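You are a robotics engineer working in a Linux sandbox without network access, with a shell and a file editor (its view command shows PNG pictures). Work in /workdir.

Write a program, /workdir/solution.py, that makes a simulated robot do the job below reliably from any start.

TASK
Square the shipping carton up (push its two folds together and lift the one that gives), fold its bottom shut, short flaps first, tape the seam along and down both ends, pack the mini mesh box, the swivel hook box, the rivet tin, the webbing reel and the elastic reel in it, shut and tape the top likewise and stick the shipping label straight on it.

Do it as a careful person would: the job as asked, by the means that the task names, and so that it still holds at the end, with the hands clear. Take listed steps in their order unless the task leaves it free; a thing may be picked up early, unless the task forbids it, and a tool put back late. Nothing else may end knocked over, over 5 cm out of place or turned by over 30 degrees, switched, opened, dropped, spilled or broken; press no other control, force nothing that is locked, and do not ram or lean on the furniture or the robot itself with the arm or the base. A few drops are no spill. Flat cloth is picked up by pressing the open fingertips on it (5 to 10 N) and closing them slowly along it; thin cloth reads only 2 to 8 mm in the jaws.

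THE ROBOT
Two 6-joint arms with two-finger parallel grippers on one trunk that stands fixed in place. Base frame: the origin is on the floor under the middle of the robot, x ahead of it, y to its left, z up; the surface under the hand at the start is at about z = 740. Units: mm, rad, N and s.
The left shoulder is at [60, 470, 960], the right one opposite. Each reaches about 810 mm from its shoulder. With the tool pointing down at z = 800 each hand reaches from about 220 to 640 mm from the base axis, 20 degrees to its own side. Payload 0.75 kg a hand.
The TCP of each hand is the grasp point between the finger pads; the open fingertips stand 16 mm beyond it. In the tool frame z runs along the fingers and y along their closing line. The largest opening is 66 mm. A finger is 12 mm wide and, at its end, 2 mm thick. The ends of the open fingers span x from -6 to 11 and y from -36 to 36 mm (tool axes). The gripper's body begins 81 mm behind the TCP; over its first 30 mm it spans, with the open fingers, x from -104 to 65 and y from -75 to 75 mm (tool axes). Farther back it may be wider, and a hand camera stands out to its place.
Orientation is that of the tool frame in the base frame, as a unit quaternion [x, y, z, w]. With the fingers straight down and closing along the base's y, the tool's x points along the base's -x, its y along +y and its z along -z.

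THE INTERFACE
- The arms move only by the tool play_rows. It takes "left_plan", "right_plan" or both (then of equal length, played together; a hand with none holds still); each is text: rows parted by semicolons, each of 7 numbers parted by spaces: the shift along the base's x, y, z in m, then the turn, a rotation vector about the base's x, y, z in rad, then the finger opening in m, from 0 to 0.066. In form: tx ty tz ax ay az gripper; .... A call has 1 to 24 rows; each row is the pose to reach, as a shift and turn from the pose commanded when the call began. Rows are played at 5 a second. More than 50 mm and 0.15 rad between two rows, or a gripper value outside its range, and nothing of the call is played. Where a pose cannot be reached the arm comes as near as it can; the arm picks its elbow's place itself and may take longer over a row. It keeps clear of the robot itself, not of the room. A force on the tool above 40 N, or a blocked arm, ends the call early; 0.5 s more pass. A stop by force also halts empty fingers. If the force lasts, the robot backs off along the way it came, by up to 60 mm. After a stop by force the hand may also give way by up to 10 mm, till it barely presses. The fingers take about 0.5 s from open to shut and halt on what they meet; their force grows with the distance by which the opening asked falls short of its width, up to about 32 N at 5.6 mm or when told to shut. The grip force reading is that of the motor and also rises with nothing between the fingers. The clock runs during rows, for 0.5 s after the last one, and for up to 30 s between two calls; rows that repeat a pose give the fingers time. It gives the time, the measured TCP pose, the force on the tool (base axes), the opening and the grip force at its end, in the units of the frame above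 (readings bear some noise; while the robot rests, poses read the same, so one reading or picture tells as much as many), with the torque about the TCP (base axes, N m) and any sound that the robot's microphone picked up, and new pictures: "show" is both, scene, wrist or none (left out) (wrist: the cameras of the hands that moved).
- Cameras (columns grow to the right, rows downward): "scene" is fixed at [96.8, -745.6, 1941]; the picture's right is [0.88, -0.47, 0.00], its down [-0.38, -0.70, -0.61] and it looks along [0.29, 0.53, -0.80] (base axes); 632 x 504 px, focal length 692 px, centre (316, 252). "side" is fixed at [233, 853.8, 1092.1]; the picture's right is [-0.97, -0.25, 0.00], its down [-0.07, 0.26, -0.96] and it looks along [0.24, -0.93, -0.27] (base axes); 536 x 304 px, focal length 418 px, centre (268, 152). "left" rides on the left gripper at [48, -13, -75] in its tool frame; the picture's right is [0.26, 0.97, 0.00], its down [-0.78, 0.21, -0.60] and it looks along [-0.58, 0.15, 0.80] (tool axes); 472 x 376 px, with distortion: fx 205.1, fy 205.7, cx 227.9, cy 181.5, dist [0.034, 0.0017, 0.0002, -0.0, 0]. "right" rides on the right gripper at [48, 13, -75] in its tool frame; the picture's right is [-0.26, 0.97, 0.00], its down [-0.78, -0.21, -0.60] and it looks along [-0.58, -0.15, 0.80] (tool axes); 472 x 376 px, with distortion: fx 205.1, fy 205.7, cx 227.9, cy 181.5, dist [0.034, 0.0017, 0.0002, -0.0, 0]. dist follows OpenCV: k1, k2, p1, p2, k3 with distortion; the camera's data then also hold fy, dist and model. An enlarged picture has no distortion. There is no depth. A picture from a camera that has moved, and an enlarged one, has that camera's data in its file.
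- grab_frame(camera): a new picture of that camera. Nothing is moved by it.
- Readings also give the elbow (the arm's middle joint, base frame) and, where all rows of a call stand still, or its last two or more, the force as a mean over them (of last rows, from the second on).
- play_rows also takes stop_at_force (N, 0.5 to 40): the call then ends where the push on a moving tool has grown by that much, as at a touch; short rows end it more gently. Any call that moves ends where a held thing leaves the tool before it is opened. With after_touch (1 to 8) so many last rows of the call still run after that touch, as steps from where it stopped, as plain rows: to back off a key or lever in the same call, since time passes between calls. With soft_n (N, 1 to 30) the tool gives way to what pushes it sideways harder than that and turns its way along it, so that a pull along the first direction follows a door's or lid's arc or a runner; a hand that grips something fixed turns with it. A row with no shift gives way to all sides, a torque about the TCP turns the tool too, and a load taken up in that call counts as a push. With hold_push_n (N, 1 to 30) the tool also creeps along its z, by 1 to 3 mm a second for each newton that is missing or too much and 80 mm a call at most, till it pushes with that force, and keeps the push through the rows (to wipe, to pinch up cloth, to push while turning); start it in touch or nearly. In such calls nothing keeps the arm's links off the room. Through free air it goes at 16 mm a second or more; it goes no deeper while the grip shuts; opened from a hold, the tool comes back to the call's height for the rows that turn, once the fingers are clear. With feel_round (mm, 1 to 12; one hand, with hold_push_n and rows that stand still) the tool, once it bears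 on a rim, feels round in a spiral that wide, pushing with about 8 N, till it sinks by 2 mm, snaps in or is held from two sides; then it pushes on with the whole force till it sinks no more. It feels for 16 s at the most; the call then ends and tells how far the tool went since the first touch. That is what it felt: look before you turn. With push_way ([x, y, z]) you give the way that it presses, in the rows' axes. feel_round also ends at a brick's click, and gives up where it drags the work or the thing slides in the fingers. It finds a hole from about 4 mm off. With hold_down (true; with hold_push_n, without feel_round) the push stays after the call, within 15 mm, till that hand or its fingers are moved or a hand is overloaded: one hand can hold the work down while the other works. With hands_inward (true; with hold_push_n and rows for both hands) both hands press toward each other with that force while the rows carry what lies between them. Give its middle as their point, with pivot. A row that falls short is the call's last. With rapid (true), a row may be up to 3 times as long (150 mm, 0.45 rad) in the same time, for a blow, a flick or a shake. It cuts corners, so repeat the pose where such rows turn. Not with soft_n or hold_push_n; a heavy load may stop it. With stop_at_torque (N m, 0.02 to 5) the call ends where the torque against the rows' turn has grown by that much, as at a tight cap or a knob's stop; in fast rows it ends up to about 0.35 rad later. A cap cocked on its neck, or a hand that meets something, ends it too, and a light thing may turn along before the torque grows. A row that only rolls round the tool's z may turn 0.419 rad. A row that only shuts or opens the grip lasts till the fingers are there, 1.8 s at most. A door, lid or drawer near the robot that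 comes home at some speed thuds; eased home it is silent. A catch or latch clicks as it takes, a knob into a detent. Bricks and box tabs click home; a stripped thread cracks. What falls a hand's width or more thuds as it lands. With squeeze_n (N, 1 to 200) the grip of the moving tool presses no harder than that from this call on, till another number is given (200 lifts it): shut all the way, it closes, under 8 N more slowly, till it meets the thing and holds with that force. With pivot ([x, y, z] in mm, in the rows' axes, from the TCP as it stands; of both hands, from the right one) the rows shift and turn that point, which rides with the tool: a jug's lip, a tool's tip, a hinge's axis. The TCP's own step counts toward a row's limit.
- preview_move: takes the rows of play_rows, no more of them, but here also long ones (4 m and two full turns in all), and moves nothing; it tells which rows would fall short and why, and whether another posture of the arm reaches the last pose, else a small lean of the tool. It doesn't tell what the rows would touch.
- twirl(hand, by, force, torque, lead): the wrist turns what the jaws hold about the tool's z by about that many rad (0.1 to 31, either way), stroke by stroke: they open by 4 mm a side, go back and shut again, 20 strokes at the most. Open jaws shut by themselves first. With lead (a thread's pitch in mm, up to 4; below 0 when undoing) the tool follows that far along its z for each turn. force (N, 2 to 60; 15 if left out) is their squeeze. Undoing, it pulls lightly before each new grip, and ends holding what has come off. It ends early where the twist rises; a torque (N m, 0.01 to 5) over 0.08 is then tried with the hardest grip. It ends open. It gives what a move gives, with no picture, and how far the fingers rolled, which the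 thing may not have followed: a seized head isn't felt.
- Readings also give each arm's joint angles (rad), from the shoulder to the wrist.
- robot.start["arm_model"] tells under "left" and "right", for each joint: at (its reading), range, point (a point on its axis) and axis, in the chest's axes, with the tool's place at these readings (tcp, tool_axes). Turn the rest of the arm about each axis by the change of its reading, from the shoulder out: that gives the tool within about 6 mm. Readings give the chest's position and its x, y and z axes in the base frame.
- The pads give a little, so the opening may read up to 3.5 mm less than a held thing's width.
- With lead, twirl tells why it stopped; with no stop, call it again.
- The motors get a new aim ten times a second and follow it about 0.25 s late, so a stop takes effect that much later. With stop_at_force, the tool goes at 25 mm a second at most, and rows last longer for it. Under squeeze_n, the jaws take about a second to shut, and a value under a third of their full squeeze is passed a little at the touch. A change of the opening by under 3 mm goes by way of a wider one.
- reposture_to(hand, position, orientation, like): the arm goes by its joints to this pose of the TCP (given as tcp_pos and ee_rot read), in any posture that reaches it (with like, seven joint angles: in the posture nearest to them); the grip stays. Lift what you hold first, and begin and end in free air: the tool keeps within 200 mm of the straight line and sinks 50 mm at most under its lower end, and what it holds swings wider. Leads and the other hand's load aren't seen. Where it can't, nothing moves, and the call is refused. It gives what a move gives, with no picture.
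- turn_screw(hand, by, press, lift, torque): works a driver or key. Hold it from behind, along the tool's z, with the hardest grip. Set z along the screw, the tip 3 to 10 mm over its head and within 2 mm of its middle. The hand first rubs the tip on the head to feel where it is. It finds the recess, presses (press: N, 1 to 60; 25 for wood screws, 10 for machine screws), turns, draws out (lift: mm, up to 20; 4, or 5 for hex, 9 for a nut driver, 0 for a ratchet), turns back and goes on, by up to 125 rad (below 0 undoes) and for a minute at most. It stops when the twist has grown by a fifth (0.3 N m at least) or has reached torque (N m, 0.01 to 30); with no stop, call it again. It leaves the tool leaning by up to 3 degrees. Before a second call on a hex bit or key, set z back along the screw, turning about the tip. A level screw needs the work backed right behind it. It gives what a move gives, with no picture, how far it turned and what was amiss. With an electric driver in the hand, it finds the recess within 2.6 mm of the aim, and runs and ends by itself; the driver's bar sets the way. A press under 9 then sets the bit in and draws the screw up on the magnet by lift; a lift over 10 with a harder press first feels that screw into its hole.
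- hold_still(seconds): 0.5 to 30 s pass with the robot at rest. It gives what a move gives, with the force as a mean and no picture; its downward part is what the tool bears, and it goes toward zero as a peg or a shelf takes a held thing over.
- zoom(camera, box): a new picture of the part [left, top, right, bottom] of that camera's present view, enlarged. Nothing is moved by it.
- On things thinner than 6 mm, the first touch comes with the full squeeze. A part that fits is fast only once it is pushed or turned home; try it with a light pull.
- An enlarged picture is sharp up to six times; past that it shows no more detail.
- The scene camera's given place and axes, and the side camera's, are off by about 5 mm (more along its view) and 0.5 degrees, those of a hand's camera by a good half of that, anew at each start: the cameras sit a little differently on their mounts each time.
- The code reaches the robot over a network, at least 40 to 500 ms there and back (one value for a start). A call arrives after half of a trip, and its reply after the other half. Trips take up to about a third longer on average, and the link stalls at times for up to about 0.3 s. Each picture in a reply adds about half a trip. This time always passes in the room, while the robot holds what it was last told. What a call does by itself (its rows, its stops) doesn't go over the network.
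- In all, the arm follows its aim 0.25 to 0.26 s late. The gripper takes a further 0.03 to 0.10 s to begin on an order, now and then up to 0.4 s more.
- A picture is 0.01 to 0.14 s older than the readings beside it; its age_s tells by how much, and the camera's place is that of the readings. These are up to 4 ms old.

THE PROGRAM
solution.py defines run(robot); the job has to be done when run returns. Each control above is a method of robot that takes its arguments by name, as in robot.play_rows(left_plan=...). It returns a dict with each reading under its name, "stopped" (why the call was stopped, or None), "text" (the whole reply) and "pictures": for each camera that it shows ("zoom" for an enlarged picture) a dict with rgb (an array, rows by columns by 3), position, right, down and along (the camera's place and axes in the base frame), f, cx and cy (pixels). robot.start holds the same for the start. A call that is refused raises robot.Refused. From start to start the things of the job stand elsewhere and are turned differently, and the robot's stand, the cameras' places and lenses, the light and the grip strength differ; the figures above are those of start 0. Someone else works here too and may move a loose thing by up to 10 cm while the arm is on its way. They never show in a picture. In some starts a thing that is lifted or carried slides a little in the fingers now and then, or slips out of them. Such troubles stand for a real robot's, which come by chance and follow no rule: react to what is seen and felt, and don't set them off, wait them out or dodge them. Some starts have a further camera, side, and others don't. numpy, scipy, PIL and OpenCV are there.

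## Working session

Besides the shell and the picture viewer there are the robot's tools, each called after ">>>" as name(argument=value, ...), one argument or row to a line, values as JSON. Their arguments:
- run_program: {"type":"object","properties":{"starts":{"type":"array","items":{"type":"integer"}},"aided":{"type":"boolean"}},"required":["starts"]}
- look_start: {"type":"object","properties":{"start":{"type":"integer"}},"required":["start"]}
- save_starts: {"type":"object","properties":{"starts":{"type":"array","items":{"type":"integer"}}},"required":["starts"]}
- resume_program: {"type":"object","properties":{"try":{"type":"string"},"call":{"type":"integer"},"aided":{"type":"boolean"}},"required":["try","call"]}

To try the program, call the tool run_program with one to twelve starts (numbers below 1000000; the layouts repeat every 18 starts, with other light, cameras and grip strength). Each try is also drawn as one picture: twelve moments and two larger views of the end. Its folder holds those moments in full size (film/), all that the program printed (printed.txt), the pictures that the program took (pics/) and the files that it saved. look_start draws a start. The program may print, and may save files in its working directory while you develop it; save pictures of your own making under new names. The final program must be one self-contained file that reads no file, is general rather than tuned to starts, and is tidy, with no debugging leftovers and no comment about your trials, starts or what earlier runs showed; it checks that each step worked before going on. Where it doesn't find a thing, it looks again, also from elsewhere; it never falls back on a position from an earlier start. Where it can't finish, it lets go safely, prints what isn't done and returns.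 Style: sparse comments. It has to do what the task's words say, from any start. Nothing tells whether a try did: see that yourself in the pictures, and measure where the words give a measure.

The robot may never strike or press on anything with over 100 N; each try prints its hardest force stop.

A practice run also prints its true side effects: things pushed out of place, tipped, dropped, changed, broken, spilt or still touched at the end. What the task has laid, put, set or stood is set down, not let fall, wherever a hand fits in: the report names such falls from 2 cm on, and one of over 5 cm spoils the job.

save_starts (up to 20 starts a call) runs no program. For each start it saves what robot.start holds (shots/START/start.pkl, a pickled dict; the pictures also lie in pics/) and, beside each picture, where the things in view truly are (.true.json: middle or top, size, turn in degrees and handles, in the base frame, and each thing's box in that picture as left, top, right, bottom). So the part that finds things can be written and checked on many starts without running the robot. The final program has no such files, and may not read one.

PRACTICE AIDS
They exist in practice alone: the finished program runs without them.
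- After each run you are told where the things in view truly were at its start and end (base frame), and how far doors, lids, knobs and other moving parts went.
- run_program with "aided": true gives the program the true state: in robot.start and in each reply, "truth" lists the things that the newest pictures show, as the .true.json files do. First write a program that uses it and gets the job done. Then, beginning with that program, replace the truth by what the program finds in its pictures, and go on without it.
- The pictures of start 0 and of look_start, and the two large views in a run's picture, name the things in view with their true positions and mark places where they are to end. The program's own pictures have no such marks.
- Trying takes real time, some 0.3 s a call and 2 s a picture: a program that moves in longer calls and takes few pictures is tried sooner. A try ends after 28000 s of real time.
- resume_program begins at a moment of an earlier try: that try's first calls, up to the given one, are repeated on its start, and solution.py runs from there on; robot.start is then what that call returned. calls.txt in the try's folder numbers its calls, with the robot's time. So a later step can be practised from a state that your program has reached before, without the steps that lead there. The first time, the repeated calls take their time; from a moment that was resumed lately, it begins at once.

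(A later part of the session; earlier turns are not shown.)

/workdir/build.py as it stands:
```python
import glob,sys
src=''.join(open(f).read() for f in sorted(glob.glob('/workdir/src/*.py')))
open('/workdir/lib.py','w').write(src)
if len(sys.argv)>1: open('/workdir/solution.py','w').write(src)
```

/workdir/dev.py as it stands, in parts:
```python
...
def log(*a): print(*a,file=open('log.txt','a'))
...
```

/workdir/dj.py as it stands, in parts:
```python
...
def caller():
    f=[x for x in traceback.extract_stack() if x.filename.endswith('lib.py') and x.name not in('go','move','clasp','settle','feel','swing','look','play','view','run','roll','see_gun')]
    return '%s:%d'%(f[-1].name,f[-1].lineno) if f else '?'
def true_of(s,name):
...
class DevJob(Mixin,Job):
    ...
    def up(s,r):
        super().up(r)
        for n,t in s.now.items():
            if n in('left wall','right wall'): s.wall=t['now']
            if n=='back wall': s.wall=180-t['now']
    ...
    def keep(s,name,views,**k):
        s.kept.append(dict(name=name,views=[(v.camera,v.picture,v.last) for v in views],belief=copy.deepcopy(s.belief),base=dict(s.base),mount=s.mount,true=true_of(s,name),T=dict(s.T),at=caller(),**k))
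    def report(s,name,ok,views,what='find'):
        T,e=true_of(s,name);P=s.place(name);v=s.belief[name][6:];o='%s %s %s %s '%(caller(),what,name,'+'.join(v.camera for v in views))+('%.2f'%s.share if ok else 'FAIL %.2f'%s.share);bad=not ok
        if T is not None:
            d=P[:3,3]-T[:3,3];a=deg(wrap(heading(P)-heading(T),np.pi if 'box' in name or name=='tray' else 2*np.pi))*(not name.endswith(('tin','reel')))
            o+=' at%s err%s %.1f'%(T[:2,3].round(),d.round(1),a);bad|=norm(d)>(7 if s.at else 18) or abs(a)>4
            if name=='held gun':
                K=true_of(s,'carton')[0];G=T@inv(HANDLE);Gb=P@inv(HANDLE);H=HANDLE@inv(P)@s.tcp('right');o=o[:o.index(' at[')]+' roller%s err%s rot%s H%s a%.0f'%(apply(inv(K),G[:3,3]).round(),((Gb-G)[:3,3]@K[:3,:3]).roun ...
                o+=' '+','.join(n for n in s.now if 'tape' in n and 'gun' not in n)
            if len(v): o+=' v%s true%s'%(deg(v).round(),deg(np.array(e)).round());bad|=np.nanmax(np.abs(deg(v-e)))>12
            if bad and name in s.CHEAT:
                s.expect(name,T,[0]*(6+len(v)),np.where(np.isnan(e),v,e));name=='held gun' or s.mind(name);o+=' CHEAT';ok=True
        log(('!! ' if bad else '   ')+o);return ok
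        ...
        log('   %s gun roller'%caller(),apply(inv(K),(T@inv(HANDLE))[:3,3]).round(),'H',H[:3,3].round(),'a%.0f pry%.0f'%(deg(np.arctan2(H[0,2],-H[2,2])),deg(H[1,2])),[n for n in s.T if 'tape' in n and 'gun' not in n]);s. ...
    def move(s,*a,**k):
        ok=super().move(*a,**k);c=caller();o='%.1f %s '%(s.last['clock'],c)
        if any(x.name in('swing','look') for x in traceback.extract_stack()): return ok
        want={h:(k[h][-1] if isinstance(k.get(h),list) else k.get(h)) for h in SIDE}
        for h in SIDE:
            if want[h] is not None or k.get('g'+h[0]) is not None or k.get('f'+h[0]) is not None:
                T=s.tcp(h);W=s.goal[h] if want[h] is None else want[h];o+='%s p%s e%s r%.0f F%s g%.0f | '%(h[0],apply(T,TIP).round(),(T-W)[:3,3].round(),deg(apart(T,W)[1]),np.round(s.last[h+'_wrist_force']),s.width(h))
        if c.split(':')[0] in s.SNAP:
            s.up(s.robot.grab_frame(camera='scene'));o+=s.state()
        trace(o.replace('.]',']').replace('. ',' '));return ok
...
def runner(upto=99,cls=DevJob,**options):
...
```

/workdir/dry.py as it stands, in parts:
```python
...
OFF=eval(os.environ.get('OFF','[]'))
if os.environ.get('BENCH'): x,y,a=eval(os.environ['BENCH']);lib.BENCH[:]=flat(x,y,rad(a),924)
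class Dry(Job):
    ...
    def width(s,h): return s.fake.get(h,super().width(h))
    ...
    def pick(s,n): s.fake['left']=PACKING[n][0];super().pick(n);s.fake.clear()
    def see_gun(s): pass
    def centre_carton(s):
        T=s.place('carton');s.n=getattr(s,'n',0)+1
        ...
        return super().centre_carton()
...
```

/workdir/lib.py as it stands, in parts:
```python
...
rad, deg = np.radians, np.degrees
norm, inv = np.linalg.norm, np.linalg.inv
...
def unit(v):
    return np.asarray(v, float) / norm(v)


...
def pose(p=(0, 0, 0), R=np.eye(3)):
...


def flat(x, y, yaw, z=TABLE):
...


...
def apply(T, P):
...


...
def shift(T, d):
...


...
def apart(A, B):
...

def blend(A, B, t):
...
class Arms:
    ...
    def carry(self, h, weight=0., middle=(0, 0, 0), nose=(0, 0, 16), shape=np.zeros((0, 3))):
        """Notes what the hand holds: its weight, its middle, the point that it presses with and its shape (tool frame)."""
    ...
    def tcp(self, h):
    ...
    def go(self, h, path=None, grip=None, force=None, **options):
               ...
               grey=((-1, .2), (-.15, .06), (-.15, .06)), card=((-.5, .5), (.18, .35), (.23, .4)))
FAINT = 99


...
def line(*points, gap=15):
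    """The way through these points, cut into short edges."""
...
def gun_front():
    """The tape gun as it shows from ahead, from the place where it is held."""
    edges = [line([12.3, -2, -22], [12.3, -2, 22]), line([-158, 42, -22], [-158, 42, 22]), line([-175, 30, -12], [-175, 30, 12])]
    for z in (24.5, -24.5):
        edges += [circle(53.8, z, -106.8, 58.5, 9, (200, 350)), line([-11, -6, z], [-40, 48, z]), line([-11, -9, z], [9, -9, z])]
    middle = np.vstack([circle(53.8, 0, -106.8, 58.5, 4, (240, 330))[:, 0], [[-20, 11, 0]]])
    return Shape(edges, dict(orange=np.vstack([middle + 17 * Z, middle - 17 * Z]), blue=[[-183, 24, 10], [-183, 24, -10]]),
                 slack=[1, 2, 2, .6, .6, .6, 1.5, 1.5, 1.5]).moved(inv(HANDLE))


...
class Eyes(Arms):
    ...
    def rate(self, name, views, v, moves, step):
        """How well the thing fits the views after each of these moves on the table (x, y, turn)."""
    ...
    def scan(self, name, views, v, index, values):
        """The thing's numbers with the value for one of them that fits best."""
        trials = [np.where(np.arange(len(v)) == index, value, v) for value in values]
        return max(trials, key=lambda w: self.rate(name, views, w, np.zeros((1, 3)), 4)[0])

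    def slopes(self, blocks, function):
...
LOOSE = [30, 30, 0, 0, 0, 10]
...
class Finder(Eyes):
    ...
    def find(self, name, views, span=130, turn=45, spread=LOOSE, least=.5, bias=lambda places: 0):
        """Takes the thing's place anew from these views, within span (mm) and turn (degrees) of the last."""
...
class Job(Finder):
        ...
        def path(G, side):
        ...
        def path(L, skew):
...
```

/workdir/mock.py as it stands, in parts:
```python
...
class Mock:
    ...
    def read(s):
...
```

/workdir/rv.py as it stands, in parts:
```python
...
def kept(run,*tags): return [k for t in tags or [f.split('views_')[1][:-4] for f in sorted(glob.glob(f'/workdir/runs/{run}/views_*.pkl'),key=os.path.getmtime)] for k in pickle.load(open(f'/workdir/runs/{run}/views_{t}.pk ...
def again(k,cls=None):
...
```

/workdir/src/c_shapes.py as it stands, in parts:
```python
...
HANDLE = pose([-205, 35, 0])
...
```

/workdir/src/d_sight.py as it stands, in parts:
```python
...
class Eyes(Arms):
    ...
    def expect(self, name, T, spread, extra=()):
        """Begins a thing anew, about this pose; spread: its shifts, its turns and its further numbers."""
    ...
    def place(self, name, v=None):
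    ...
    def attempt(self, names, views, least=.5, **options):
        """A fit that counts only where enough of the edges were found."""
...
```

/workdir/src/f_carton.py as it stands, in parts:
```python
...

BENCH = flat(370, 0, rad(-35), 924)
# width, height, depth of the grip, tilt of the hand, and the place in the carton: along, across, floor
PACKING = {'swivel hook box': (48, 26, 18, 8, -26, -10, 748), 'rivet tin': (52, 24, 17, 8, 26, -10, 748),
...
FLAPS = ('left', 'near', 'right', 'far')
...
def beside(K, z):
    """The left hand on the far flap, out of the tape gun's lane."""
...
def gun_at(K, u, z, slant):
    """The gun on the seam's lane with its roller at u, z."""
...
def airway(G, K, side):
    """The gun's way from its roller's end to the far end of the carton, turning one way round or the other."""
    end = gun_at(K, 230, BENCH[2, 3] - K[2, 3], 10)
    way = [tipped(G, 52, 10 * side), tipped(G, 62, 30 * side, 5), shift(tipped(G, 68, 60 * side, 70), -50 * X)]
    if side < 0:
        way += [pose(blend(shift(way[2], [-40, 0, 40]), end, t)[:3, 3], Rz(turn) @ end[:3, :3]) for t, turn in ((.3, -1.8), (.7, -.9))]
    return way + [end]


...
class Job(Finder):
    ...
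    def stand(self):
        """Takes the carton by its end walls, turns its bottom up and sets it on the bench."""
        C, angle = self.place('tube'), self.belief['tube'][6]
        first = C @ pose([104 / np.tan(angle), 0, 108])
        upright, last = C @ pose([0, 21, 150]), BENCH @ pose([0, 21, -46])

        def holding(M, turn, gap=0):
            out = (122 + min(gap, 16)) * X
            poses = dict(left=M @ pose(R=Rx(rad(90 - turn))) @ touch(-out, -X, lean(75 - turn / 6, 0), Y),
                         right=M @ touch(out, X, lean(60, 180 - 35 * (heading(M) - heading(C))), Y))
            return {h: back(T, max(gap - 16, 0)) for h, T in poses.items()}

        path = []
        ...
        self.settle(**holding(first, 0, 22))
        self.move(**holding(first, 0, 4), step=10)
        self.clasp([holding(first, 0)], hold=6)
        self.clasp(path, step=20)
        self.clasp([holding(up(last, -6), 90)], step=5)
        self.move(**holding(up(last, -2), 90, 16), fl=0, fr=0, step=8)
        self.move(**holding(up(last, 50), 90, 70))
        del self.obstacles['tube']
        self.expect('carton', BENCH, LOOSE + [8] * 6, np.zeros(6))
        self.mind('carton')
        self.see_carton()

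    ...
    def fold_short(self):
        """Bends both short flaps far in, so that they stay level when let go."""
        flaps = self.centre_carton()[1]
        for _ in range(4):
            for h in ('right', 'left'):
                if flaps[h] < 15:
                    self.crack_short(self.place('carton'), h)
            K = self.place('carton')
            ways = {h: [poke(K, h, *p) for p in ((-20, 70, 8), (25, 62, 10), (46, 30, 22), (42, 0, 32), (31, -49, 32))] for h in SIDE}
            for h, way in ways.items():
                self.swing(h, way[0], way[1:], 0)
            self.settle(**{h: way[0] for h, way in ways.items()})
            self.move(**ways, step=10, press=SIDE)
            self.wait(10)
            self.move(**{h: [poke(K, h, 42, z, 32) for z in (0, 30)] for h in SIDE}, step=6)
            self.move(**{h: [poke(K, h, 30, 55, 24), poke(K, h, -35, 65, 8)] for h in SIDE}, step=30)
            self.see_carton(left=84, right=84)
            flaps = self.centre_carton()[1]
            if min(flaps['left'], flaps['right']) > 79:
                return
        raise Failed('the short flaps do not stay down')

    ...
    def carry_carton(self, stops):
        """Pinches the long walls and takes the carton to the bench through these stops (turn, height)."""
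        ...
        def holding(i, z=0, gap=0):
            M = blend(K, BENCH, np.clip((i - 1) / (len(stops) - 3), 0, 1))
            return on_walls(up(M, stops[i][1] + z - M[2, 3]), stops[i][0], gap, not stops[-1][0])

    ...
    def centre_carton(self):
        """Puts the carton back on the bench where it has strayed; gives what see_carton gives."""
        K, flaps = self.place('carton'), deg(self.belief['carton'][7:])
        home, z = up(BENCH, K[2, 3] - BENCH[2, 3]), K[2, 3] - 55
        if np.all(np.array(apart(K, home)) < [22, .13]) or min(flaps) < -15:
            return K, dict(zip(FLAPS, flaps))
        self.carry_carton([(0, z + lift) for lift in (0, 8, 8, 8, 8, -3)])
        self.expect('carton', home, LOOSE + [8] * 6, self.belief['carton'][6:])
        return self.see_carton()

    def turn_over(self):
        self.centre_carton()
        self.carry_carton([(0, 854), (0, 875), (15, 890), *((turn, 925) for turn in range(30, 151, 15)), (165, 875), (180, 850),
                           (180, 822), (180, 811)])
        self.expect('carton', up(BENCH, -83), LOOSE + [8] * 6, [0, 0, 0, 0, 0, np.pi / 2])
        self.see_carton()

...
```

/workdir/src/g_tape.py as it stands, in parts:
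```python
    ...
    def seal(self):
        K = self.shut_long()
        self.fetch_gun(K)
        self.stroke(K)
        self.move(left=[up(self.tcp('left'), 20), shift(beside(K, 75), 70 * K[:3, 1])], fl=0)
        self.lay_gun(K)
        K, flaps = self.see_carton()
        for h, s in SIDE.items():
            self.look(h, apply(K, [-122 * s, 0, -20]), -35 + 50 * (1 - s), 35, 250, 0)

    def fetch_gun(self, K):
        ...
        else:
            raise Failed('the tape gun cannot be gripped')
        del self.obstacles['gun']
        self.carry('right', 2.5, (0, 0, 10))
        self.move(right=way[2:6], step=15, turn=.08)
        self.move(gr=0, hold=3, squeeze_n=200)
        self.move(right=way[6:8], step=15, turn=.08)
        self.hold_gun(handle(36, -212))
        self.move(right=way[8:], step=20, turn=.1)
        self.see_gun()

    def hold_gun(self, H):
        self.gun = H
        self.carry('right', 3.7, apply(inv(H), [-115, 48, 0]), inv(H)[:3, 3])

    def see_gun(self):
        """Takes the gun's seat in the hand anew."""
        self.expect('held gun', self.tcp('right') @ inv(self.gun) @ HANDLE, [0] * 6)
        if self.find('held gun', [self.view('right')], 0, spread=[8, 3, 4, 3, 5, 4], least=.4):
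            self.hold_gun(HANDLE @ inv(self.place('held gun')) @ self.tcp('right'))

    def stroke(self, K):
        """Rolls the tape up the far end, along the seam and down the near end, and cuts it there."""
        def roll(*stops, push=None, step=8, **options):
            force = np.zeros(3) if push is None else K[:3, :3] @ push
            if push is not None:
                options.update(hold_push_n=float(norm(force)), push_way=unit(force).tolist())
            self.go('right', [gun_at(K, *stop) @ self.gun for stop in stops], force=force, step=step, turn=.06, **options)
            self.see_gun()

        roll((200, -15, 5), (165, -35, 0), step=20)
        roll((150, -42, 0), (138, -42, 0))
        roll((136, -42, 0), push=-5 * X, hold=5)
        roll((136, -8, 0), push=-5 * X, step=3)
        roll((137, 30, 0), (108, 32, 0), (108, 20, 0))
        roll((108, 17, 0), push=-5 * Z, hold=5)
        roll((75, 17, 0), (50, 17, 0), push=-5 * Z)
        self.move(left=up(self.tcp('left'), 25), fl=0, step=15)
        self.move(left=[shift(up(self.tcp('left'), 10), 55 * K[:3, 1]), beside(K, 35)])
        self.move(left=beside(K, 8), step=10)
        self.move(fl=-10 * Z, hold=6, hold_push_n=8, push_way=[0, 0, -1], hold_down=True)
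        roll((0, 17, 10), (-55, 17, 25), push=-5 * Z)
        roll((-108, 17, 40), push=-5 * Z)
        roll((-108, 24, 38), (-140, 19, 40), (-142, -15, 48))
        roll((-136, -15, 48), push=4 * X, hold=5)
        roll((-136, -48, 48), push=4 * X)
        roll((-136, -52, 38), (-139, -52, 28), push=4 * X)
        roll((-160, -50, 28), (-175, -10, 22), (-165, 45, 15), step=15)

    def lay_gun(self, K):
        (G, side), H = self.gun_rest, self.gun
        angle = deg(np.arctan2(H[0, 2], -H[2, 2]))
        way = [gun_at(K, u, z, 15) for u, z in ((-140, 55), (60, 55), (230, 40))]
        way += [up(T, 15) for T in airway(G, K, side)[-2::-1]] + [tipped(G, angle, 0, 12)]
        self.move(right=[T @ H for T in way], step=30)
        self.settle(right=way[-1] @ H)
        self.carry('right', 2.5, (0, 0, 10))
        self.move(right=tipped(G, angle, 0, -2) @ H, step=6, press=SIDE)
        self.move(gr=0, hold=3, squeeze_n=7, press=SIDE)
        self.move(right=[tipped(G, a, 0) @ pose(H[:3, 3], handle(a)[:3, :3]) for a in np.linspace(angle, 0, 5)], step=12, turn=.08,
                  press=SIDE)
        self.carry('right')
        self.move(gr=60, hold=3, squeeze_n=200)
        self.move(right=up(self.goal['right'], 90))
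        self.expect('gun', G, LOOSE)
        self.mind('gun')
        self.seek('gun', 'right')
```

View /workdir/v/a.png

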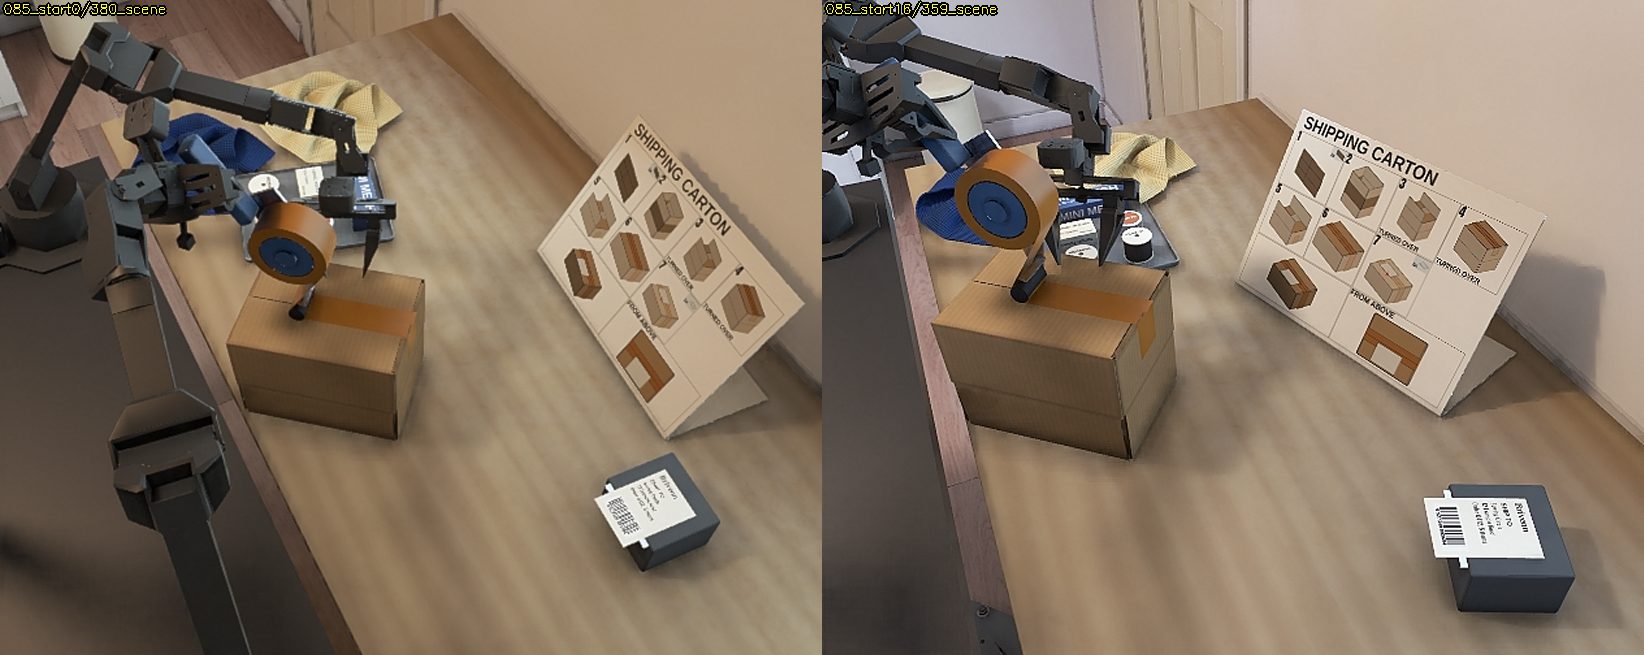

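```bash
cd /workdir
python3 - <<'E'
p='src/c_shapes.py';s=open(p).read()
s=s.replace("edges = [line([12.3, -2, -22], [12.3, -2, 22]), line([-158, 42, -22], [-158, 42, 22]), line([-175, 30, -12], [-175, 30, 12])]","edges = [line([12.3, -2, -22], [12.3, -2, 22]), line([-170, 36, -12], [-170, 36, 12])]")
s=s.replace("slack=[1, 2, 2, .6,","slack=[1, 2, .6,")
open(p,'w').write(s)
p='src/d_sight.py';s=open(p).read()
s=s.replace("""        trials = [np.where(np.arange(len(v)) == index, value, v) for value in values]
        return max(trials, key=lambda w: self.rate(name, views, w, np.zeros((1, 3)), 4)[0])""","""        trials = [np.where(np.arange(len(v)) == index, value, v) for value in values]
        return max(trials, key=lambda w: self.rate(name, views, w, np.zeros((1, 3)), 4)[0]
                   - DOUBT * len(views) * min(abs(w - v)[index], .6) * (index > 6))""")
open(p,'w').write(s)
p='src/c_shapes.py';s=open(p).read()
s=s.replace("FAINT = 99\n","FAINT, DOUBT = 99, .02\n");open(p,'w').write(s)
E
python3 build.py; cat > t.py <<'E'
from rv import *
import lib,sys
ks=[(r,k) for r in sorted(os.path.basename(f) for f in glob.glob('runs/08[345]_*')) for k in kept(r) if k['name']=='carton' and k['true'][0] is not None]
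print(len(ks))
for r,k in ks:
    o=''
    for lib.DOUBT in (0,.02,.05):
        b,vs=again(k);e0=deg(b.belief['carton'][7:11]);ok=b.find('carton',vs,*k['args'],**k['kw']);d=deg(b.belief['carton'][7:11]-k['true'][1][1:5]);o+=' %s%s'%('' if ok else 'F',d.round().astype(int) if np.nanmax(abs(d))>5 else 'ok')
    if o!=' ok ok ok': print(r,len(vs),'exp',e0.round().astype(int),'true',deg(k['true'][1][1:5]).round(),o)
E
time python3 t.py 2>&1 | grep -v -i warn
```

```text
42
083_start0 2 exp [-1  2 84 -2] true [ 0.  0. 72. -0.]  [  0   1 -73  -2] [ 0  1 20 -2] [ 0  1 20 -2]
083_start16 2 exp [-1  3 84 -2] true [ 1.  0. -3. -0.]  F[-2  3 87 -2] F[-2  3 87 -2] F[-2  3 87 -2]
083_start16 2 exp [ 1  0 84  0] true [ 1. -2. 46. -1.]  ok ok [-4  2 45 -2]
084_start13 1 exp [88 90 86 90] true [90. 90. 90. 90.]  [-61  -1  -1 -46] ok ok
084_start16 1 exp [88 90 86 90] true [88. 17. 86.  4.]  F[ 0 73  1 86] F[ 0 73  1 86] F[ 0 73  1 86]
085_start0 2 exp [84  2 84 -3] true [90. -1. 86. -1.]  [ -2   2   0 -58] ok ok
085_start0 1 exp [88 90 86 90] true [90. 90. 90. 90.]  [-61  -1   6   3] ok ok
085_start13 1 exp [88 90 87 90] true [90. 90. 90. 90.]  [-61  -1   6   3] ok ok
085_start16 1 exp [88 90 86 90] true [90. 90. 90. 90.]  [-60  -1   4   3] ok ok
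real	2m42.453s
user	3m4.560s
sys	0m2.468s
```

```bash
cd /workdir; python3 - <<'E'
p='src/d_sight.py';s=open(p).read();s=s.replace("DOUBT * len(views)",".02 * len(views)");open(p,'w').write(s)
p='src/c_shapes.py';s=open(p).read();s=s.replace("FAINT, DOUBT = 99, .02\n","FAINT = 99\n");open(p,'w').write(s)
p='src/f_carton.py';s=open(p).read()
s=s.replace("BENCH = flat(370, 0, rad(-35), 924)\n","BOTTOM_UP, UPRIGHT = flat(362, -20, rad(-30), 924), flat(362, 0, rad(-33), 841)\n")
s=s.replace("end = gun_at(K, 230, BENCH[2, 3] - K[2, 3], 10)","end = gun_at(K, 230, BOTTOM_UP[2, 3] - K[2, 3], 10)")
s=s.replace("C @ pose([0, 21, 150]), BENCH @ pose([0, 21, -46])","C @ pose([0, 21, 150]), BOTTOM_UP @ pose([0, 21, -46])")
s=s.replace("""        self.expect('carton', BENCH, LOOSE + [8] * 6, np.zeros(6))
""","""        self.bench = BOTTOM_UP
        self.expect('carton', self.bench, LOOSE + [8] * 6, np.zeros(6))
""")
s=s.replace("M = blend(K, BENCH, np.clip","M = blend(K, self.bench, np.clip")
s=s.replace("""        home, z = up(BENCH, K[2, 3] - BENCH[2, 3]), K[2, 3] - 55
        if np.all(np.array(apart(K, home)) < [22, .13]) or min(flaps) < -15:
            return K, dict(zip(FLAPS, flaps))
        self.carry_carton([(0, z + lift) for lift in (0, 8, 8, 8, 8, -3)])
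        self.expect('carton', home, LOOSE""","""        if np.all(np.array(apart(K, self.bench)) < [26, .14]) or min(flaps) < -15:
            return K, dict(zip(FLAPS, flaps))
        self.carry_carton([(0, K[2, 3] - 55 + lift) for lift in (0, 8, 8, 8, 8, -3)])
        self.expect('carton', self.bench, LOOSE""")
s=s.replace("""        self.centre_carton()
        self.carry_carton([(0, 854)""","""        self.centre_carton()
        self.bench = UPRIGHT
        self.carry_carton([(0, 854)""")
s=s.replace("up(BENCH, -83), LOOSE","self.bench, LOOSE")
assert 'BENCH' not in s
open(p,'w').write(s)
p='src/g_tape.py';s=open(p).read()
a=s.index("        self.move(right=way[8:], step=20, turn=.1)");b=s.index("    def lay_gun")
s=s[:a]+'''        self.move(right=way[8:], step=20, turn=.1)

    def hold_gun(self, H):
        self.gun = H
        self.carry('right', 3.7, apply(inv(H), [-115, 48, 0]), inv(H)[:3, 3])

    def see_gun(self):
        """Takes the gun's seat in the hand anew, as the left camera shows it beside the seam."""
        view = self.view('left')
        self.expect('held gun', self.tcp('right') @ inv(self.gun) @ HANDLE, [0] * 6)
        if not self.find('held gun', [view], 0, spread=[8, 2, 4, 3, 5, 2], least=.6):
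            return False
        self.attempt(['carton', 'held gun'], [view], .4)
        self.hold_gun(HANDLE @ inv(self.place('held gun')) @ self.tcp('right'))
        return True

    def roll(self, *stops, push=None, step=8, **options):
        """Takes the roller through these stops (along the seam, height, slant), pushing with a force in the carton's axes."""
        K = self.place('carton')
        force = np.zeros(3) if push is None else K[:3, :3] @ push
        if push is not None:
            options.update(hold_push_n=float(norm(force)), push_way=unit(force).tolist())
        self.go('right', [gun_at(K, *stop) @ self.gun for stop in stops], force=force, step=step, turn=.06, **options)

    def stroke(self):
        """Rolls the tape up the far end, along the seam and down the near end, and cuts it there."""
        for stop in ((210, 5, 0), (190, 15, 0), (240, 20, 5)):
            self.roll(stop, step=20, hold=1)
            if self.see_gun():
                break
        self.roll((170, -30, -10), step=20)
        self.roll((150, -42, -12), (138, -42, -12))
        self.roll((136, -42, -12), push=-4 * X, hold=5)
        self.roll((136, -8, -12), push=-4 * X, step=3)
        self.roll((139, 42, -8))
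        self.roll((108, 32, 0), (108, 20, 0))
        self.roll((108, 17, 0), push=-5 * Z, hold=5)
        self.see_gun()
        self.roll((75, 17, 0), (50, 17, 0), push=-5 * Z)
        self.see_gun()
        K = self.place('carton')
        self.move(left=up(self.tcp('left'), 25), fl=0, step=15)
        self.move(left=[shift(up(self.tcp('left'), 10), 55 * K[:3, 1]), beside(K, 35)])
        self.move(left=beside(K, 8), step=10)
        self.move(fl=-10 * Z, hold=6, hold_push_n=8, push_way=[0, 0, -1], hold_down=True)
        self.roll((0, 17, 5), (-55, 17, 15), push=-5 * Z)
        self.roll((-108, 17, 25), push=-5 * Z)
        self.roll((-108, 24, 25), (-140, 19, 34), (-142, -15, 48))
        self.roll((-136, -15, 48), push=4 * X, hold=5)
        self.roll((-136, -48, 48), push=4 * X)
        self.roll((-136, -52, 38), (-139, -52, 28), push=4 * X)
        self.roll((-160, -50, 28), (-175, -10, 18), (-165, 45, 8), step=15)

'''+s[b:]
s=s.replace("        self.stroke(K)\n","        self.stroke()\n")
s=s.replace("way = [gun_at(K, u, z, 15) for u, z in","way = [gun_at(K, u, z, 8) for u, z in")
open(p,'w').write(s)

p='dj.py';s=open(p).read()
a=s.index("    def see_gun(s):");b=s.index("    def move(s,")
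s=s[:a]+'''    def roll(s,*a,**k):
        super().roll(*a,**k)
        if not s.GUNTRUTH: return
        vs=[s.view(c) for c in ('scene','left','right')];s.keep('roll',vs,H=s.gun,stop=a[-1],push=k.get('push'))
        T=true_of(s,'held gun')[0];H=HANDLE@inv(T)@s.tcp('right');K=true_of(s,'carton')[0];G=inv(K)@T@inv(HANDLE)
        log('   %s roll'%caller(),a[-1],'true',G[:3,3].round(),'slant %.0f'%deg(np.arctan2(G[0,0],-G[2,0])),'H',H[:3,3].round(),'a%.0f g%.1f'%(deg(np.arctan2(H[0,2],-H[2,2])),s.width('right')))
'''+s[b:]
s=s.replace("                o+=' '+','.join(n for n in s.now if 'tape' in n and 'gun' not in n)\n","")
s=s.replace("'run','roll','see_gun')","'run','roll')")
open(p,'w').write(s)
s=open('dry.py').read()
s=s.replace("def see_gun(s): pass","def see_gun(s): return True").replace("lib.BENCH[:]","lib.BOTTOM_UP[:]")
open('dry.py','w').write(s)
E
(python3 dry.py 13 0 3 2>&1 | cut -c1-700) & (sleep 2; OFF="[(-10,14,-6)]" python3 dry.py 13 9 5 2>&1 | cut -c1-700 ); wait
```

```text
13 taping the top FAILED the right hand cannot reach [254. -11. 850.] [44, 1484, 1381, 25, 1430, 1415, 443]
  stretch {('r', 'stroke', 1570): 589, ('r', 'stroke', 1571): 587, ('r', 'stroke', 1572): 583}
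13 t 945 calls 403 tray [0. 0.]
9 taping the top FAILED the right hand cannot reach [254. -11. 850.] [44, 1484, 1381, 25, 1430, 1415, 443]
  stretch {('r', 'stroke', 1570): 589, ('r', 'stroke', 1571): 587, ('r', 'stroke', 1572): 583, ('r', 'lay_gun', 1581): 573}
9 t 953 calls 412 tray [ 0. 87.]
5 taping the top FAILED the right hand cannot reach [254. -11. 850.] [44, 1484, 1381, 25, 1430, 1415, 443]
  stretch {('r', 'stroke', 1570): 589, ('r', 'stroke', 1571): 587, ('r', 'stroke', 1572): 583}
5 t 965 calls 416 tray [-68. 125.]
  skew 0
  stretch {('r', 'crack_short', 1324): 574, ('r', 'crack_short', 1329): 578, ('r', 'swing', 439): 574, ('r', 'fold_short', 1304): 573, ('r', 'fold_short', 1307): 576, ('r', 'look', 925): 576}
13 t 1101 calls 463 tray [0. 0.]
  skew 10
  stretch {('r', 'crack_short', 1324): 574, ('r', 'crack_short', 1329): 578, ('r', 'swing', 439): 574, ('r', 'fold_short', 1304): 573, ('r', 'fold_short', 1307): 576, ('r', 'look', 925): 576}
0 t 1163 calls 492 tray [0. 0.]
  ! make_room:1120 drag_carton:1168 {'lease': 5} [0.74, 0.51, 2.05, 1.05, 0.17, -1.78]
  skew 20
  stretch {('r', 'crack_short', 1324): 574, ('r', 'crack_short', 1329): 578, ('r', 'swing', 439): 574, ('r', 'fold_short', 1304): 573, ('r', 'fold_short', 1307): 576, ('r', 'look', 925): 576}
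3 t 1165 calls 491 tray [0. 0.]
```

```bash
cd /workdir; cat > solution.py <<'E'
import sys; sys.path.insert(0,'/workdir')
from dj import *
run=runner(CHEAT=('tube','carton','held gun'),GUNTRUTH=True,SNAP=('crack_short','fold_short','carry_carton','crack_long','gather_long','shut_long','turn_over','bend','spread_long','lay_gun','put','pick','label','take_label'))
E
python3 build.py
```

```text
(no output)
```

>>> run_program(
  starts=[0,13,7,9,3],
  aided=true,
)

```text
start 0: the program ran to its end; ended at 1494 s after 975 calls; force stops 0; side effects: none; picture: runs/086_start0/film.png
truly, at the start (base frame, mm): shipping carton middle [445.0, -60.0, 742.0], turned -84.0 degrees; mini mesh box middle [599.0, 242.0, 762.0], turned -106.0 degrees; shipping carton inside top [400.0, -65.0, 828.0], turned -84.0 degrees; swivel hook box middle [529.0, 308.0, 757.0], turned -106.0 degrees; rivet tin middle [502.0, 210.0, 756.0], turned -106.0 degrees; webbing reel middle [447.0, 337.0, 759.0], turned -106.0 degrees; elastic reel middle [420.0, 240.0, 765.0], turned -106.0 degrees; shipping label middle [636.0, -415.0, 815.0], turned -95.0 degrees; shipping carton left bottom flap middle [351.0, -35.0, 749.0], turned to 0.0 degrees (shut 90.0, open 0.0); shipping carton front bottom flap middle [351.0, -70.0, 742.0], turned to 0.0 degrees (shut 90.0, open 0.0); shipping carton left wall middle [441.0, -25.0, 749.0], turned to 2.0 degrees (shut 90.0, open 0.0); picking tray middle [512.0, 266.0, 746.0], turned -106.0 degrees; shipping carton back bottom flap middle [370.0, -239.0, 752.0], turned to 0.0 degrees (shut 90.0, open 0.0); shipping carton back wall middle [463.0, -229.0, 752.0], turned to 178.0 degrees (shut 90.0, open 0.0); shipping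 carton left top flap middle [530.0, -15.0, 749.0], turned to 0.0 degrees (shut 90.0, open 0.0); shipping carton right bottom flap middle [378.0, -274.0, 745.0], turned to -0.0 degrees (shut 90.0, open 0.0)
truly, at the end (base frame, mm): shipping carton middle [301.0, -68.0, 792.0], turned 146.0 degrees; mini mesh box middle [352.0, 4.0, 761.0], turned 56.0 degrees; shipping carton inside top [349.0, 4.0, 748.0], turned 146.0 degrees; swivel hook box middle [272.0, 41.0, 760.0], turned 61.0 degrees; rivet tin middle [416.0, -51.0, 759.0], turned 147.0 degrees; webbing reel middle [335.0, -19.0, 794.0], turned 124.0 degrees; elastic reel middle [368.0, 30.0, 800.0], turned 146.0 degrees; shipping label middle [319.0, -28.0, 845.0], turned 57.0 degrees; shipping carton right top flap middle [283.0, 49.0, 839.0], turned to 89.9 degrees (shut 90.0, open 0.0); shipping carton back top flap middle [372.0, 42.0, 843.0], turned to 90.1 degrees (shut 90.0, open 0.0); shipping carton front top flap middle [325.0, -32.0, 843.0], turned to 90.2 degrees (shut 90.0, open 0.0); picking tray middle [516.0, 272.0, 746.0], turned -106.0 degrees; shipping carton back wall middle [396.0, 78.0, 792.0], turned to 90.7 degrees (shut 90.0, open 0.0); shipping carton right wall middle [247.0, 72.0, 792.0], turned to 89.3 degrees (shut 90.0, open 0.0); shipping carton left top flap middle [413.0, -39.0, 839.0], turned to 89.9 degrees (shut 90.0, open 0.0); shipping carton back bottom flap middle [372.0, 42.0, 742.0], turned to 90.0 degrees (shut 90.0, open 0.0)
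truly, parts that move: shipping carton left bottom flap turns from 90 (shut) to 0 (open) degrees: 0 at the start, 0 to 145.2 on the way, 89.7 at the end; shipping carton front bottom flap turns from 90 (shut) to 0 (open) degrees: 0 at the start, -1.4 to 90.3 on the way, 90 at the end; shipping carton left wall turns from 90 (shut) to 0 (open) degrees: 2 at the start, 2 to 135 on the way, 89.3 at the end; shipping carton back bottom flap turns from 90 (shut) to 0 (open) degrees: 0 at the start, -1.4 to 90.3 on the way, 90 at the end; shipping carton back wall turns from 90 (shut) to 0 (open) degrees: 178 at the start, 45 to 178 on the way, 90.7 at the end; shipping carton left top flap turns from 90 (shut) to 0 (open) degrees: 0 at the start, 0 to 141.3 on the way, 89.9 at the end; shipping carton right bottom flap turns from 90 (shut) to 0 (open) degrees: -0 at the start, -0 to 140.5 on the way, 89.7 at the end; shipping carton front top flap turns from 90 (shut) to 0 (open) degrees: 0 at the start, -77.7 to 90.3 on the way, 90.2 at the end

start 13: the program ran to its end; ended at 384 s after 252 calls; force stops 0; side effects: none; picture: runs/086_start13/film.png
truly, at the start (base frame, mm): shipping carton middle [465.0, 38.0, 742.0], turned -100.0 degrees; mini mesh box middle [406.0, 343.0, 762.0], turned 97.0 degrees; shipping carton inside top [421.0, 46.0, 828.0], turned -100.0 degrees; swivel hook box middle [496.0, 309.0, 757.0], turned 97.0 degrees; rivet tin middle [484.0, 410.0, 756.0], turned 97.0 degrees; webbing reel middle [583.0, 314.0, 759.0], turned 97.0 degrees; elastic reel middle [571.0, 413.0, 765.0], turned 97.0 degrees; shipping label middle [672.0, -316.0, 815.0], turned -122.0 degrees; picking tray middle [496.0, 354.0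, 746.0], turned 97.0 degrees; shipping carton back bottom flap middle [342.0, -112.0, 752.0], turned to 0.0 degrees (shut 90.0, open 0.0); shipping carton front bottom flap middle [373.0, 55.0, 742.0], turned to 0.0 degrees (shut 90.0, open 0.0); shipping carton back wall middle [435.0, -129.0, 752.0], turned to 178.0 degrees (shut 90.0, open 0.0); shipping carton left bottom flap middle [383.0, 89.0, 749.0], turned to 0.0 degrees (shut 90.0, open 0.0); shipping carton left wall middle [471.0, 73.0, 749.0], turned to 2.0 degrees (shut 90.0, open 0.0); shipping carton left top flap middle [560.0, 57.0, 749.0], turned to 0.0 degrees (shut 90.0, open 0.0); shipping carton back top flap middle [527.0, -146.0, 752.0], turned to 0.0 degrees (shut 90.0, open 0.0)
truly, at the end (base frame, mm): shipping carton middle [374.0, -106.0, 876.0], turned 14.0 degrees; mini mesh box middle [387.0, 372.0, 762.0], turned 97.0 degrees; shipping carton inside top [353.0, -22.0, 920.0], turned 14.0 degrees; swivel hook box middle [477.0, 338.0, 757.0], turned 97.0 degrees; rivet tin middle [465.0, 439.0, 756.0], turned 97.0 degrees; webbing reel middle [564.0, 343.0, 759.0], turned 97.0 degrees; elastic reel middle [552.0, 442.0, 765.0], turned 97.0 degrees; shipping label middle [672.0, -316.0, 815.0], turned -122.0 degrees; shipping carton left bottom flap middle [299.0, -59.0, 965.0], turned to 11.6 degrees (shut 90.0, open 0.0); shipping carton left wall middle [291.0, -56.0, 876.0], turned to 50.8 degrees (shut 90.0, open 0.0); shipping carton front bottom flap middle [379.0, -125.0, 964.0], turned to -27.9 degrees (shut 90.0, open 0.0); shipping carton left top flap middle [291.0, -55.0, 786.0], turned to -0.8 degrees (shut 90.0, open 0.0); shipping carton back bottom flap middle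 [444.0, 53.0, 969.0], turned to -1.5 degrees (shut 90.0, open 0.0); shipping carton front top flap middle [376.0, -113.0, 782.0], turned to -9.7 degrees (shut 90.0, open 0.0); shipping carton back wall middle [445.0, 52.0, 875.0], turned to 129.2 degrees (shut 90.0, open 0.0); shipping carton right bottom flap middle [524.0, 3.0, 965.0], turned to 5.0 degrees (shut 90.0, open 0.0)
truly, parts that move: shipping carton back bottom flap turns from 90 (shut) to 0 (open) degrees: 0 at the start, -11 to 0.1 on the way, -1.5 at the end; shipping carton front bottom flap turns from 90 (shut) to 0 (open) degrees: 0 at the start, -62.5 to 0.1 on the way, -27.9 at the end; shipping carton back wall turns from 90 (shut) to 0 (open) degrees: 178 at the start, 45 to 178 on the way, 129.2 at the end; shipping carton left bottom flap turns from 90 (shut) to 0 (open) degrees: 0 at the start, 0 to 24.7 on the way, 11.6 at the end; shipping carton left wall turns from 90 (shut) to 0 (open) degrees: 2 at the start, 2 to 135 on the way, 50.8 at the end; shipping carton left top flap turns from 90 (shut) to 0 (open) degrees: 0 at the start, -0.8 to 0 on the way, -0.8 at the end; shipping carton back top flap turns from 90 (shut) to 0 (open) degrees: 0 at the start, -0.1 to 0.9 on the way, 0.9 at the end; shipping carton front top flap turns from 90 (shut) to 0 (open) degrees: 0 at the start, -9.7 to 0.3 on the way, -9.7 at the end

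start 7: the program ran to its end; ended at 1166 s after 929 calls; force stops 0; side effects: none; picture: runs/086_start7/film.png
truly, at the start (base frame, mm): shipping carton middle [479.0, 42.0, 742.0], turned -102.0 degrees; mini mesh box middle [376.0, 383.0, 762.0], turned 80.0 degrees; shipping carton inside top [435.0, 52.0, 828.0], turned -102.0 degrees; swivel hook box middle [451.0, 324.0, 757.0], turned 80.0 degrees; rivet tin middle [469.0, 424.0, 756.0], turned 80.0 degrees; webbing reel middle [536.0, 304.0, 759.0], turned 80.0 degrees; elastic reel middle [554.0, 402.0, 765.0], turned 80.0 degrees; shipping label middle [716.0, -348.0, 815.0], turned -89.0 degrees; shipping carton back bottom flap middle [351.0, -104.0, 752.0], turned to 0.0 degrees (shut 90.0, open 0.0); picking tray middle [464.0, 367.0, 746.0], turned 80.0 degrees; shipping carton right bottom flap middle [347.0, -139.0, 745.0], turned to -0.0 degrees (shut 90.0, open 0.0); shipping carton front bottom flap middle [387.0, 62.0, 742.0], turned to 0.0 degrees (shut 90.0, open 0.0); shipping carton back wall middle [443.0, -124.0, 752.0], turned to 178.0 degrees (shut 90.0, open 0.0); shipping carton left bottom flap middle [398.0, 96.0, 749.0], turned to 0.0 degrees (shut 90.0, open 0.0); shipping carton left wall middle [486.0, 77.0, 749.0], turned to 2.0 degrees (shut 90.0, open 0.0); shipping carton back top flap middle [534.0, -143.0, 752.0], turned to 0.0 degrees (shut 90.0, open 0.0)
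truly, at the end (base frame, mm): shipping carton middle [295.0, -72.0, 792.0], turned 145.0 degrees; mini mesh box middle [344.0, -3.0, 761.0], turned 54.0 degrees; shipping carton inside top [345.0, -1.0, 748.0], turned 145.0 degrees; swivel hook box middle [267.0, 34.0, 760.0], turned 59.0 degrees; rivet tin middle [409.0, -55.0, 759.0], turned -31.0 degrees; webbing reel middle [328.0, -27.0, 794.0], turned -35.0 degrees; elastic reel middle [362.0, 22.0, 800.0], turned -36.0 degrees; shipping label middle [320.0, -35.0, 845.0], turned 55.0 degrees; shipping carton right top flap middle [279.0, 44.0, 839.0], turned to 89.9 degrees (shut 90.0, open 0.0); shipping carton front top flap middle [320.0, -37.0, 843.0], turned to 90.2 degrees (shut 90.0, open 0.0); shipping carton back top flap middle [368.0, 36.0, 843.0], turned to 90.1 degrees (shut 90.0, open 0.0); shipping carton right wall middle [244.0, 69.0, 792.0], turned to 89.4 degrees (shut 90.0, open 0.0); shipping carton left top flap middle [409.0, -45.0, 839.0], turned to 89.9 degrees (shut 90.0, open 0.0); shipping carton right bottom flap middle [279.0, 44.0, 745.0], turned to 89.7 degrees (shut 90.0, open 0.0); shipping carton back wall middle [393.0, 72.0, 792.0], turned to 90.6 degrees (shut 90.0, open 0.0); shipping carton front bottom flap middle [320.0, -37.0, 742.0], turned to 90.0 degrees (shut 90.0, open 0.0)
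truly, parts that move: shipping carton back bottom flap turns from 90 (shut) to 0 (open) degrees: 0 at the start, -1.5 to 90.3 on the way, 90 at the end; shipping carton right bottom flap turns from 90 (shut) to 0 (open) degrees: -0 at the start, -0 to 142.9 on the way, 89.7 at the end; shipping carton front bottom flap turns from 90 (shut) to 0 (open) degrees: 0 at the start, -1.4 to 90.3 on the way, 90 at the end; shipping carton back wall turns from 90 (shut) to 0 (open) degrees: 178 at the start, 45 to 178 on the way, 90.6 at the end; shipping carton left bottom flap turns from 90 (shut) to 0 (open) degrees: 0 at the start, 0 to 146.1 on the way, 89.7 at the end; shipping carton left wall turns from 90 (shut) to 0 (open) degrees: 2 at the start, 2 to 135 on the way, 89.4 at the end; shipping carton back top flap turns from 90 (shut) to 0 (open) degrees: 0 at the start, -75 to 90.3 on the way, 90.1 at the end; shipping carton left top flap turns from 90 (shut) to 0 (open) degrees: 0 at the start, 0 to 140.5 on the way, 89.9 at the end

start 9: the program ran to its end; ended at 427 s after 226 calls; force stops 1, the hardest at 52 N; side effects: picking tray was pushed out of place; picture: runs/086_start9/film.png
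truly, at the start (base frame, mm): shipping carton middle [473.0, 58.0, 742.0], turned -86.0 degrees; mini mesh box middle [523.0, 319.0, 762.0], turned -92.0 degrees; shipping carton inside top [428.0, 55.0, 828.0], turned -86.0 degrees; swivel hook box middle [440.0, 368.0, 757.0], turned -92.0 degrees; rivet tin middle [436.0, 266.0, 756.0], turned -92.0 degrees; webbing reel middle [354.0, 376.0, 759.0], turned -92.0 degrees; elastic reel middle [349.0, 276.0, 765.0], turned -92.0 degrees; shipping label middle [671.0, -377.0, 815.0], turned -62.0 degrees; shipping carton back bottom flap middle [391.0, -118.0, 752.0], turned to 0.0 degrees (shut 90.0, open 0.0); shipping carton front bottom flap middle [379.0, 52.0, 742.0], turned to 0.0 degrees (shut 90.0, open 0.0); shipping carton back wall middle [484.0, -111.0, 752.0], turned to 178.0 degrees (shut 90.0, open 0.0); shipping carton left bottom flap middle [380.0, 87.0, 749.0], turned to 0.0 degrees (shut 90.0, open 0.0); picking tray middle [433.0, 323.0, 746.0], turned -92.0 degrees; shipping carton left wall middle [470.0, 93.0, 749.0], turned to 2.0 degrees (shut 90.0, open 0.0); shipping carton back top flap middle [578.0, -105.0, 752.0], turned to 0.0 degrees (shut 90.0, open 0.0); blue tape gun middle [434.0, -308.0, 769.0], turned 16.0 degrees
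truly, at the end (base frame, mm): shipping carton middle [309.0, -77.0, 876.0], turned 18.0 degrees; mini mesh box middle [522.0, 410.0, 762.0], turned -93.0 degrees; shipping carton inside top [283.0, 6.0, 921.0], turned 18.0 degrees; swivel hook box middle [440.0, 460.0, 757.0], turned -93.0 degrees; rivet tin middle [434.0, 357.0, 756.0], turned -93.0 degrees; webbing reel middle [353.0, 469.0, 759.0], turned -93.0 degrees; elastic reel middle [348.0, 369.0, 765.0], turned -93.0 degrees; shipping label middle [671.0, -377.0, 815.0], turned -62.0 degrees; shipping carton front bottom flap middle [309.0, -78.0, 970.0], turned to -1.2 degrees (shut 90.0, open 0.0); shipping carton back bottom flap middle [361.0, 89.0, 970.0], turned to -0.7 degrees (shut 90.0, open 0.0); shipping carton left bottom flap middle [218.0, -29.0, 966.0], turned to -0.9 degrees (shut 90.0, open 0.0); shipping carton right bottom flap middle [449.0, 42.0, 966.0], turned to 3.3 degrees (shut 90.0, open 0.0); shipping carton back wall middle [361.0, 88.0, 876.0], turned to 125.8 degrees (shut 90.0, open 0.0); shipping carton left wall middle [219.0, -30.0, 876.0], turned to 54.2 degrees (shut 90.0, open 0.0); shipping carton right wall middle [451.0, 41.0, 876.0], turned to 54.2 degrees (shut 90.0, open 0.0); shipping carton front top flap middle [309.0, -76.0, 783.0], turned to 0.5 degrees (shut 90.0, open 0.0)
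truly, parts that move: shipping carton back bottom flap turns from 90 (shut) to 0 (open) degrees: 0 at the start, -6.6 to 0 on the way, -0.7 at the end; shipping carton front bottom flap turns from 90 (shut) to 0 (open) degrees: 0 at the start, -2 to 0.1 on the way, -1.2 at the end; shipping carton back wall turns from 90 (shut) to 0 (open) degrees: 178 at the start, 45 to 178 on the way, 125.8 at the end; shipping carton left bottom flap turns from 90 (shut) to 0 (open) degrees: 0 at the start, -1.4 to 1.3 on the way, -0.9 at the end; shipping carton left wall turns from 90 (shut) to 0 (open) degrees: 2 at the start, 2 to 135 on the way, 54.2 at the end; shipping carton back top flap turns from 90 (shut) to 0 (open) degrees: 0 at the start, -0.2 to 0.9 on the way, -0.1 at the end; shipping carton left top flap turns from 90 (shut) to 0 (open) degrees: 0 at the start, -0.6 to 0 on the way, -0.6 at the end; shipping carton front top flap turns from 90 (shut) to 0 (open) degrees: 0 at the start, -0.1 to 0.5 on the way, 0.5 at the end

start 3: the program ran to its end; ended at 273 s after 146 calls; force stops 0; side effects: picking tray was pushed out of place; picture: runs/086_start3/film.png
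truly, at the start (base frame, mm): shipping carton middle [484.0, -4.0, 742.0], turned -120.0 degrees; mini mesh box middle [550.0, 313.0, 762.0], turned 96.0 degrees; shipping carton inside top [445.0, 18.0, 828.0], turned -120.0 degrees; swivel hook box middle [639.0, 277.0, 757.0], turned 96.0 degrees; rivet tin middle [629.0, 379.0, 756.0], turned 96.0 degrees; webbing reel middle [726.0, 281.0, 759.0], turned 96.0 degrees; elastic reel middle [716.0, 381.0, 765.0], turned 96.0 degrees; shipping label middle [697.0, -387.0, 815.0], turned -78.0 degrees; shipping carton back bottom flap middle [319.0, -106.0, 752.0], turned to 0.0 degrees (shut 90.0, open 0.0); shipping carton back wall middle [400.0, -152.0, 752.0], turned to 178.0 degrees (shut 90.0, open 0.0); shipping carton right bottom flap middle [305.0, -138.0, 745.0], turned to -0.0 degrees (shut 90.0, open 0.0); shipping carton right wall middle [383.0, -183.0, 745.0], turned to 2.0 degrees (shut 90.0, open 0.0); shipping carton front bottom flap middle [402.0, 42.0, 742.0], turned to 0.0 degrees (shut 90.0, open 0.0); shipping carton left bottom flap middle [423.0, 71.0, 749.0], turned to 0.0 degrees (shut 90.0, open 0.0); shipping carton back top flap middle [482.0, -198.0, 752.0], turned to 0.0 degrees (shut 90.0, open 0.0); shipping carton left wall middle [501.0, 26.0, 749.0], turned to 2.0 degrees (shut 90.0, open 0.0)
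truly, at the end (base frame, mm): shipping carton middle [287.0, -115.0, 876.0], turned -47.0 degrees; mini mesh box middle [399.0, 372.0, 762.0], turned 97.0 degrees; shipping carton inside top [351.0, -56.0, 921.0], turned -47.0 degrees; swivel hook box middle [488.0, 337.0, 757.0], turned 97.0 degrees; rivet tin middle [477.0, 438.0, 756.0], turned 97.0 degrees; webbing reel middle [575.0, 342.0, 759.0], turned 97.0 degrees; elastic reel middle [564.0, 441.0, 765.0], turned 97.0 degrees; shipping label middle [697.0, -387.0, 815.0], turned -78.0 degrees; shipping carton back wall middle [389.0, 26.0, 876.0], turned to 78.6 degrees (shut 90.0, open 0.0); shipping carton back bottom flap middle [389.0, 26.0, 970.0], turned to 0.0 degrees (shut 90.0, open 0.0); shipping carton back top flap middle [389.0, 26.0, 783.0], turned to 0.4 degrees (shut 90.0, open 0.0); shipping carton front bottom flap middle [287.0, -115.0, 970.0], turned to 0.1 degrees (shut 90.0, open 0.0); shipping carton left wall middle [255.0, 45.0, 876.0], turned to 101.4 degrees (shut 90.0, open 0.0); shipping carton left bottom flap middle [255.0, 45.0, 966.0], turned to -0.0 degrees (shut 90.0, open 0.0); shipping carton right wall middle [421.0, -133.0, 876.0], turned to 101.4 degrees (shut 90.0, open 0.0); shipping carton right bottom flap middle [421.0, -134.0, 966.0], turned to 0.0 degrees (shut 90.0, open 0.0)
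truly, parts that move: shipping carton back bottom flap turns from 90 (shut) to 0 (open) degrees: 0 at the start, 0 to 0 on the way, 0 at the end; shipping carton back wall turns from 90 (shut) to 0 (open) degrees: 178 at the start, 45 to 178 on the way, 78.6 at the end; shipping carton right bottom flap turns from 90 (shut) to 0 (open) degrees: -0 at the start, -0 to -0 on the way, 0 at the end; shipping carton right wall turns from 90 (shut) to 0 (open) degrees: 2 at the start, 2 to 135 on the way, 101.4 at the end; shipping carton front bottom flap turns from 90 (shut) to 0 (open) degrees: 0 at the start, 0 to 0.1 on the way, 0.1 at the end; shipping carton left bottom flap turns from 90 (shut) to 0 (open) degrees: 0 at the start, 0 to 0 on the way, -0 at the end; shipping carton back top flap turns from 90 (shut) to 0 (open) degrees: 0 at the start, 0 to 0.4 on the way, 0.4 at the end; shipping carton left wall turns from 90 (shut) to 0 (open) degrees: 2 at the start, 2 to 135 on the way, 101.4 at the end
```

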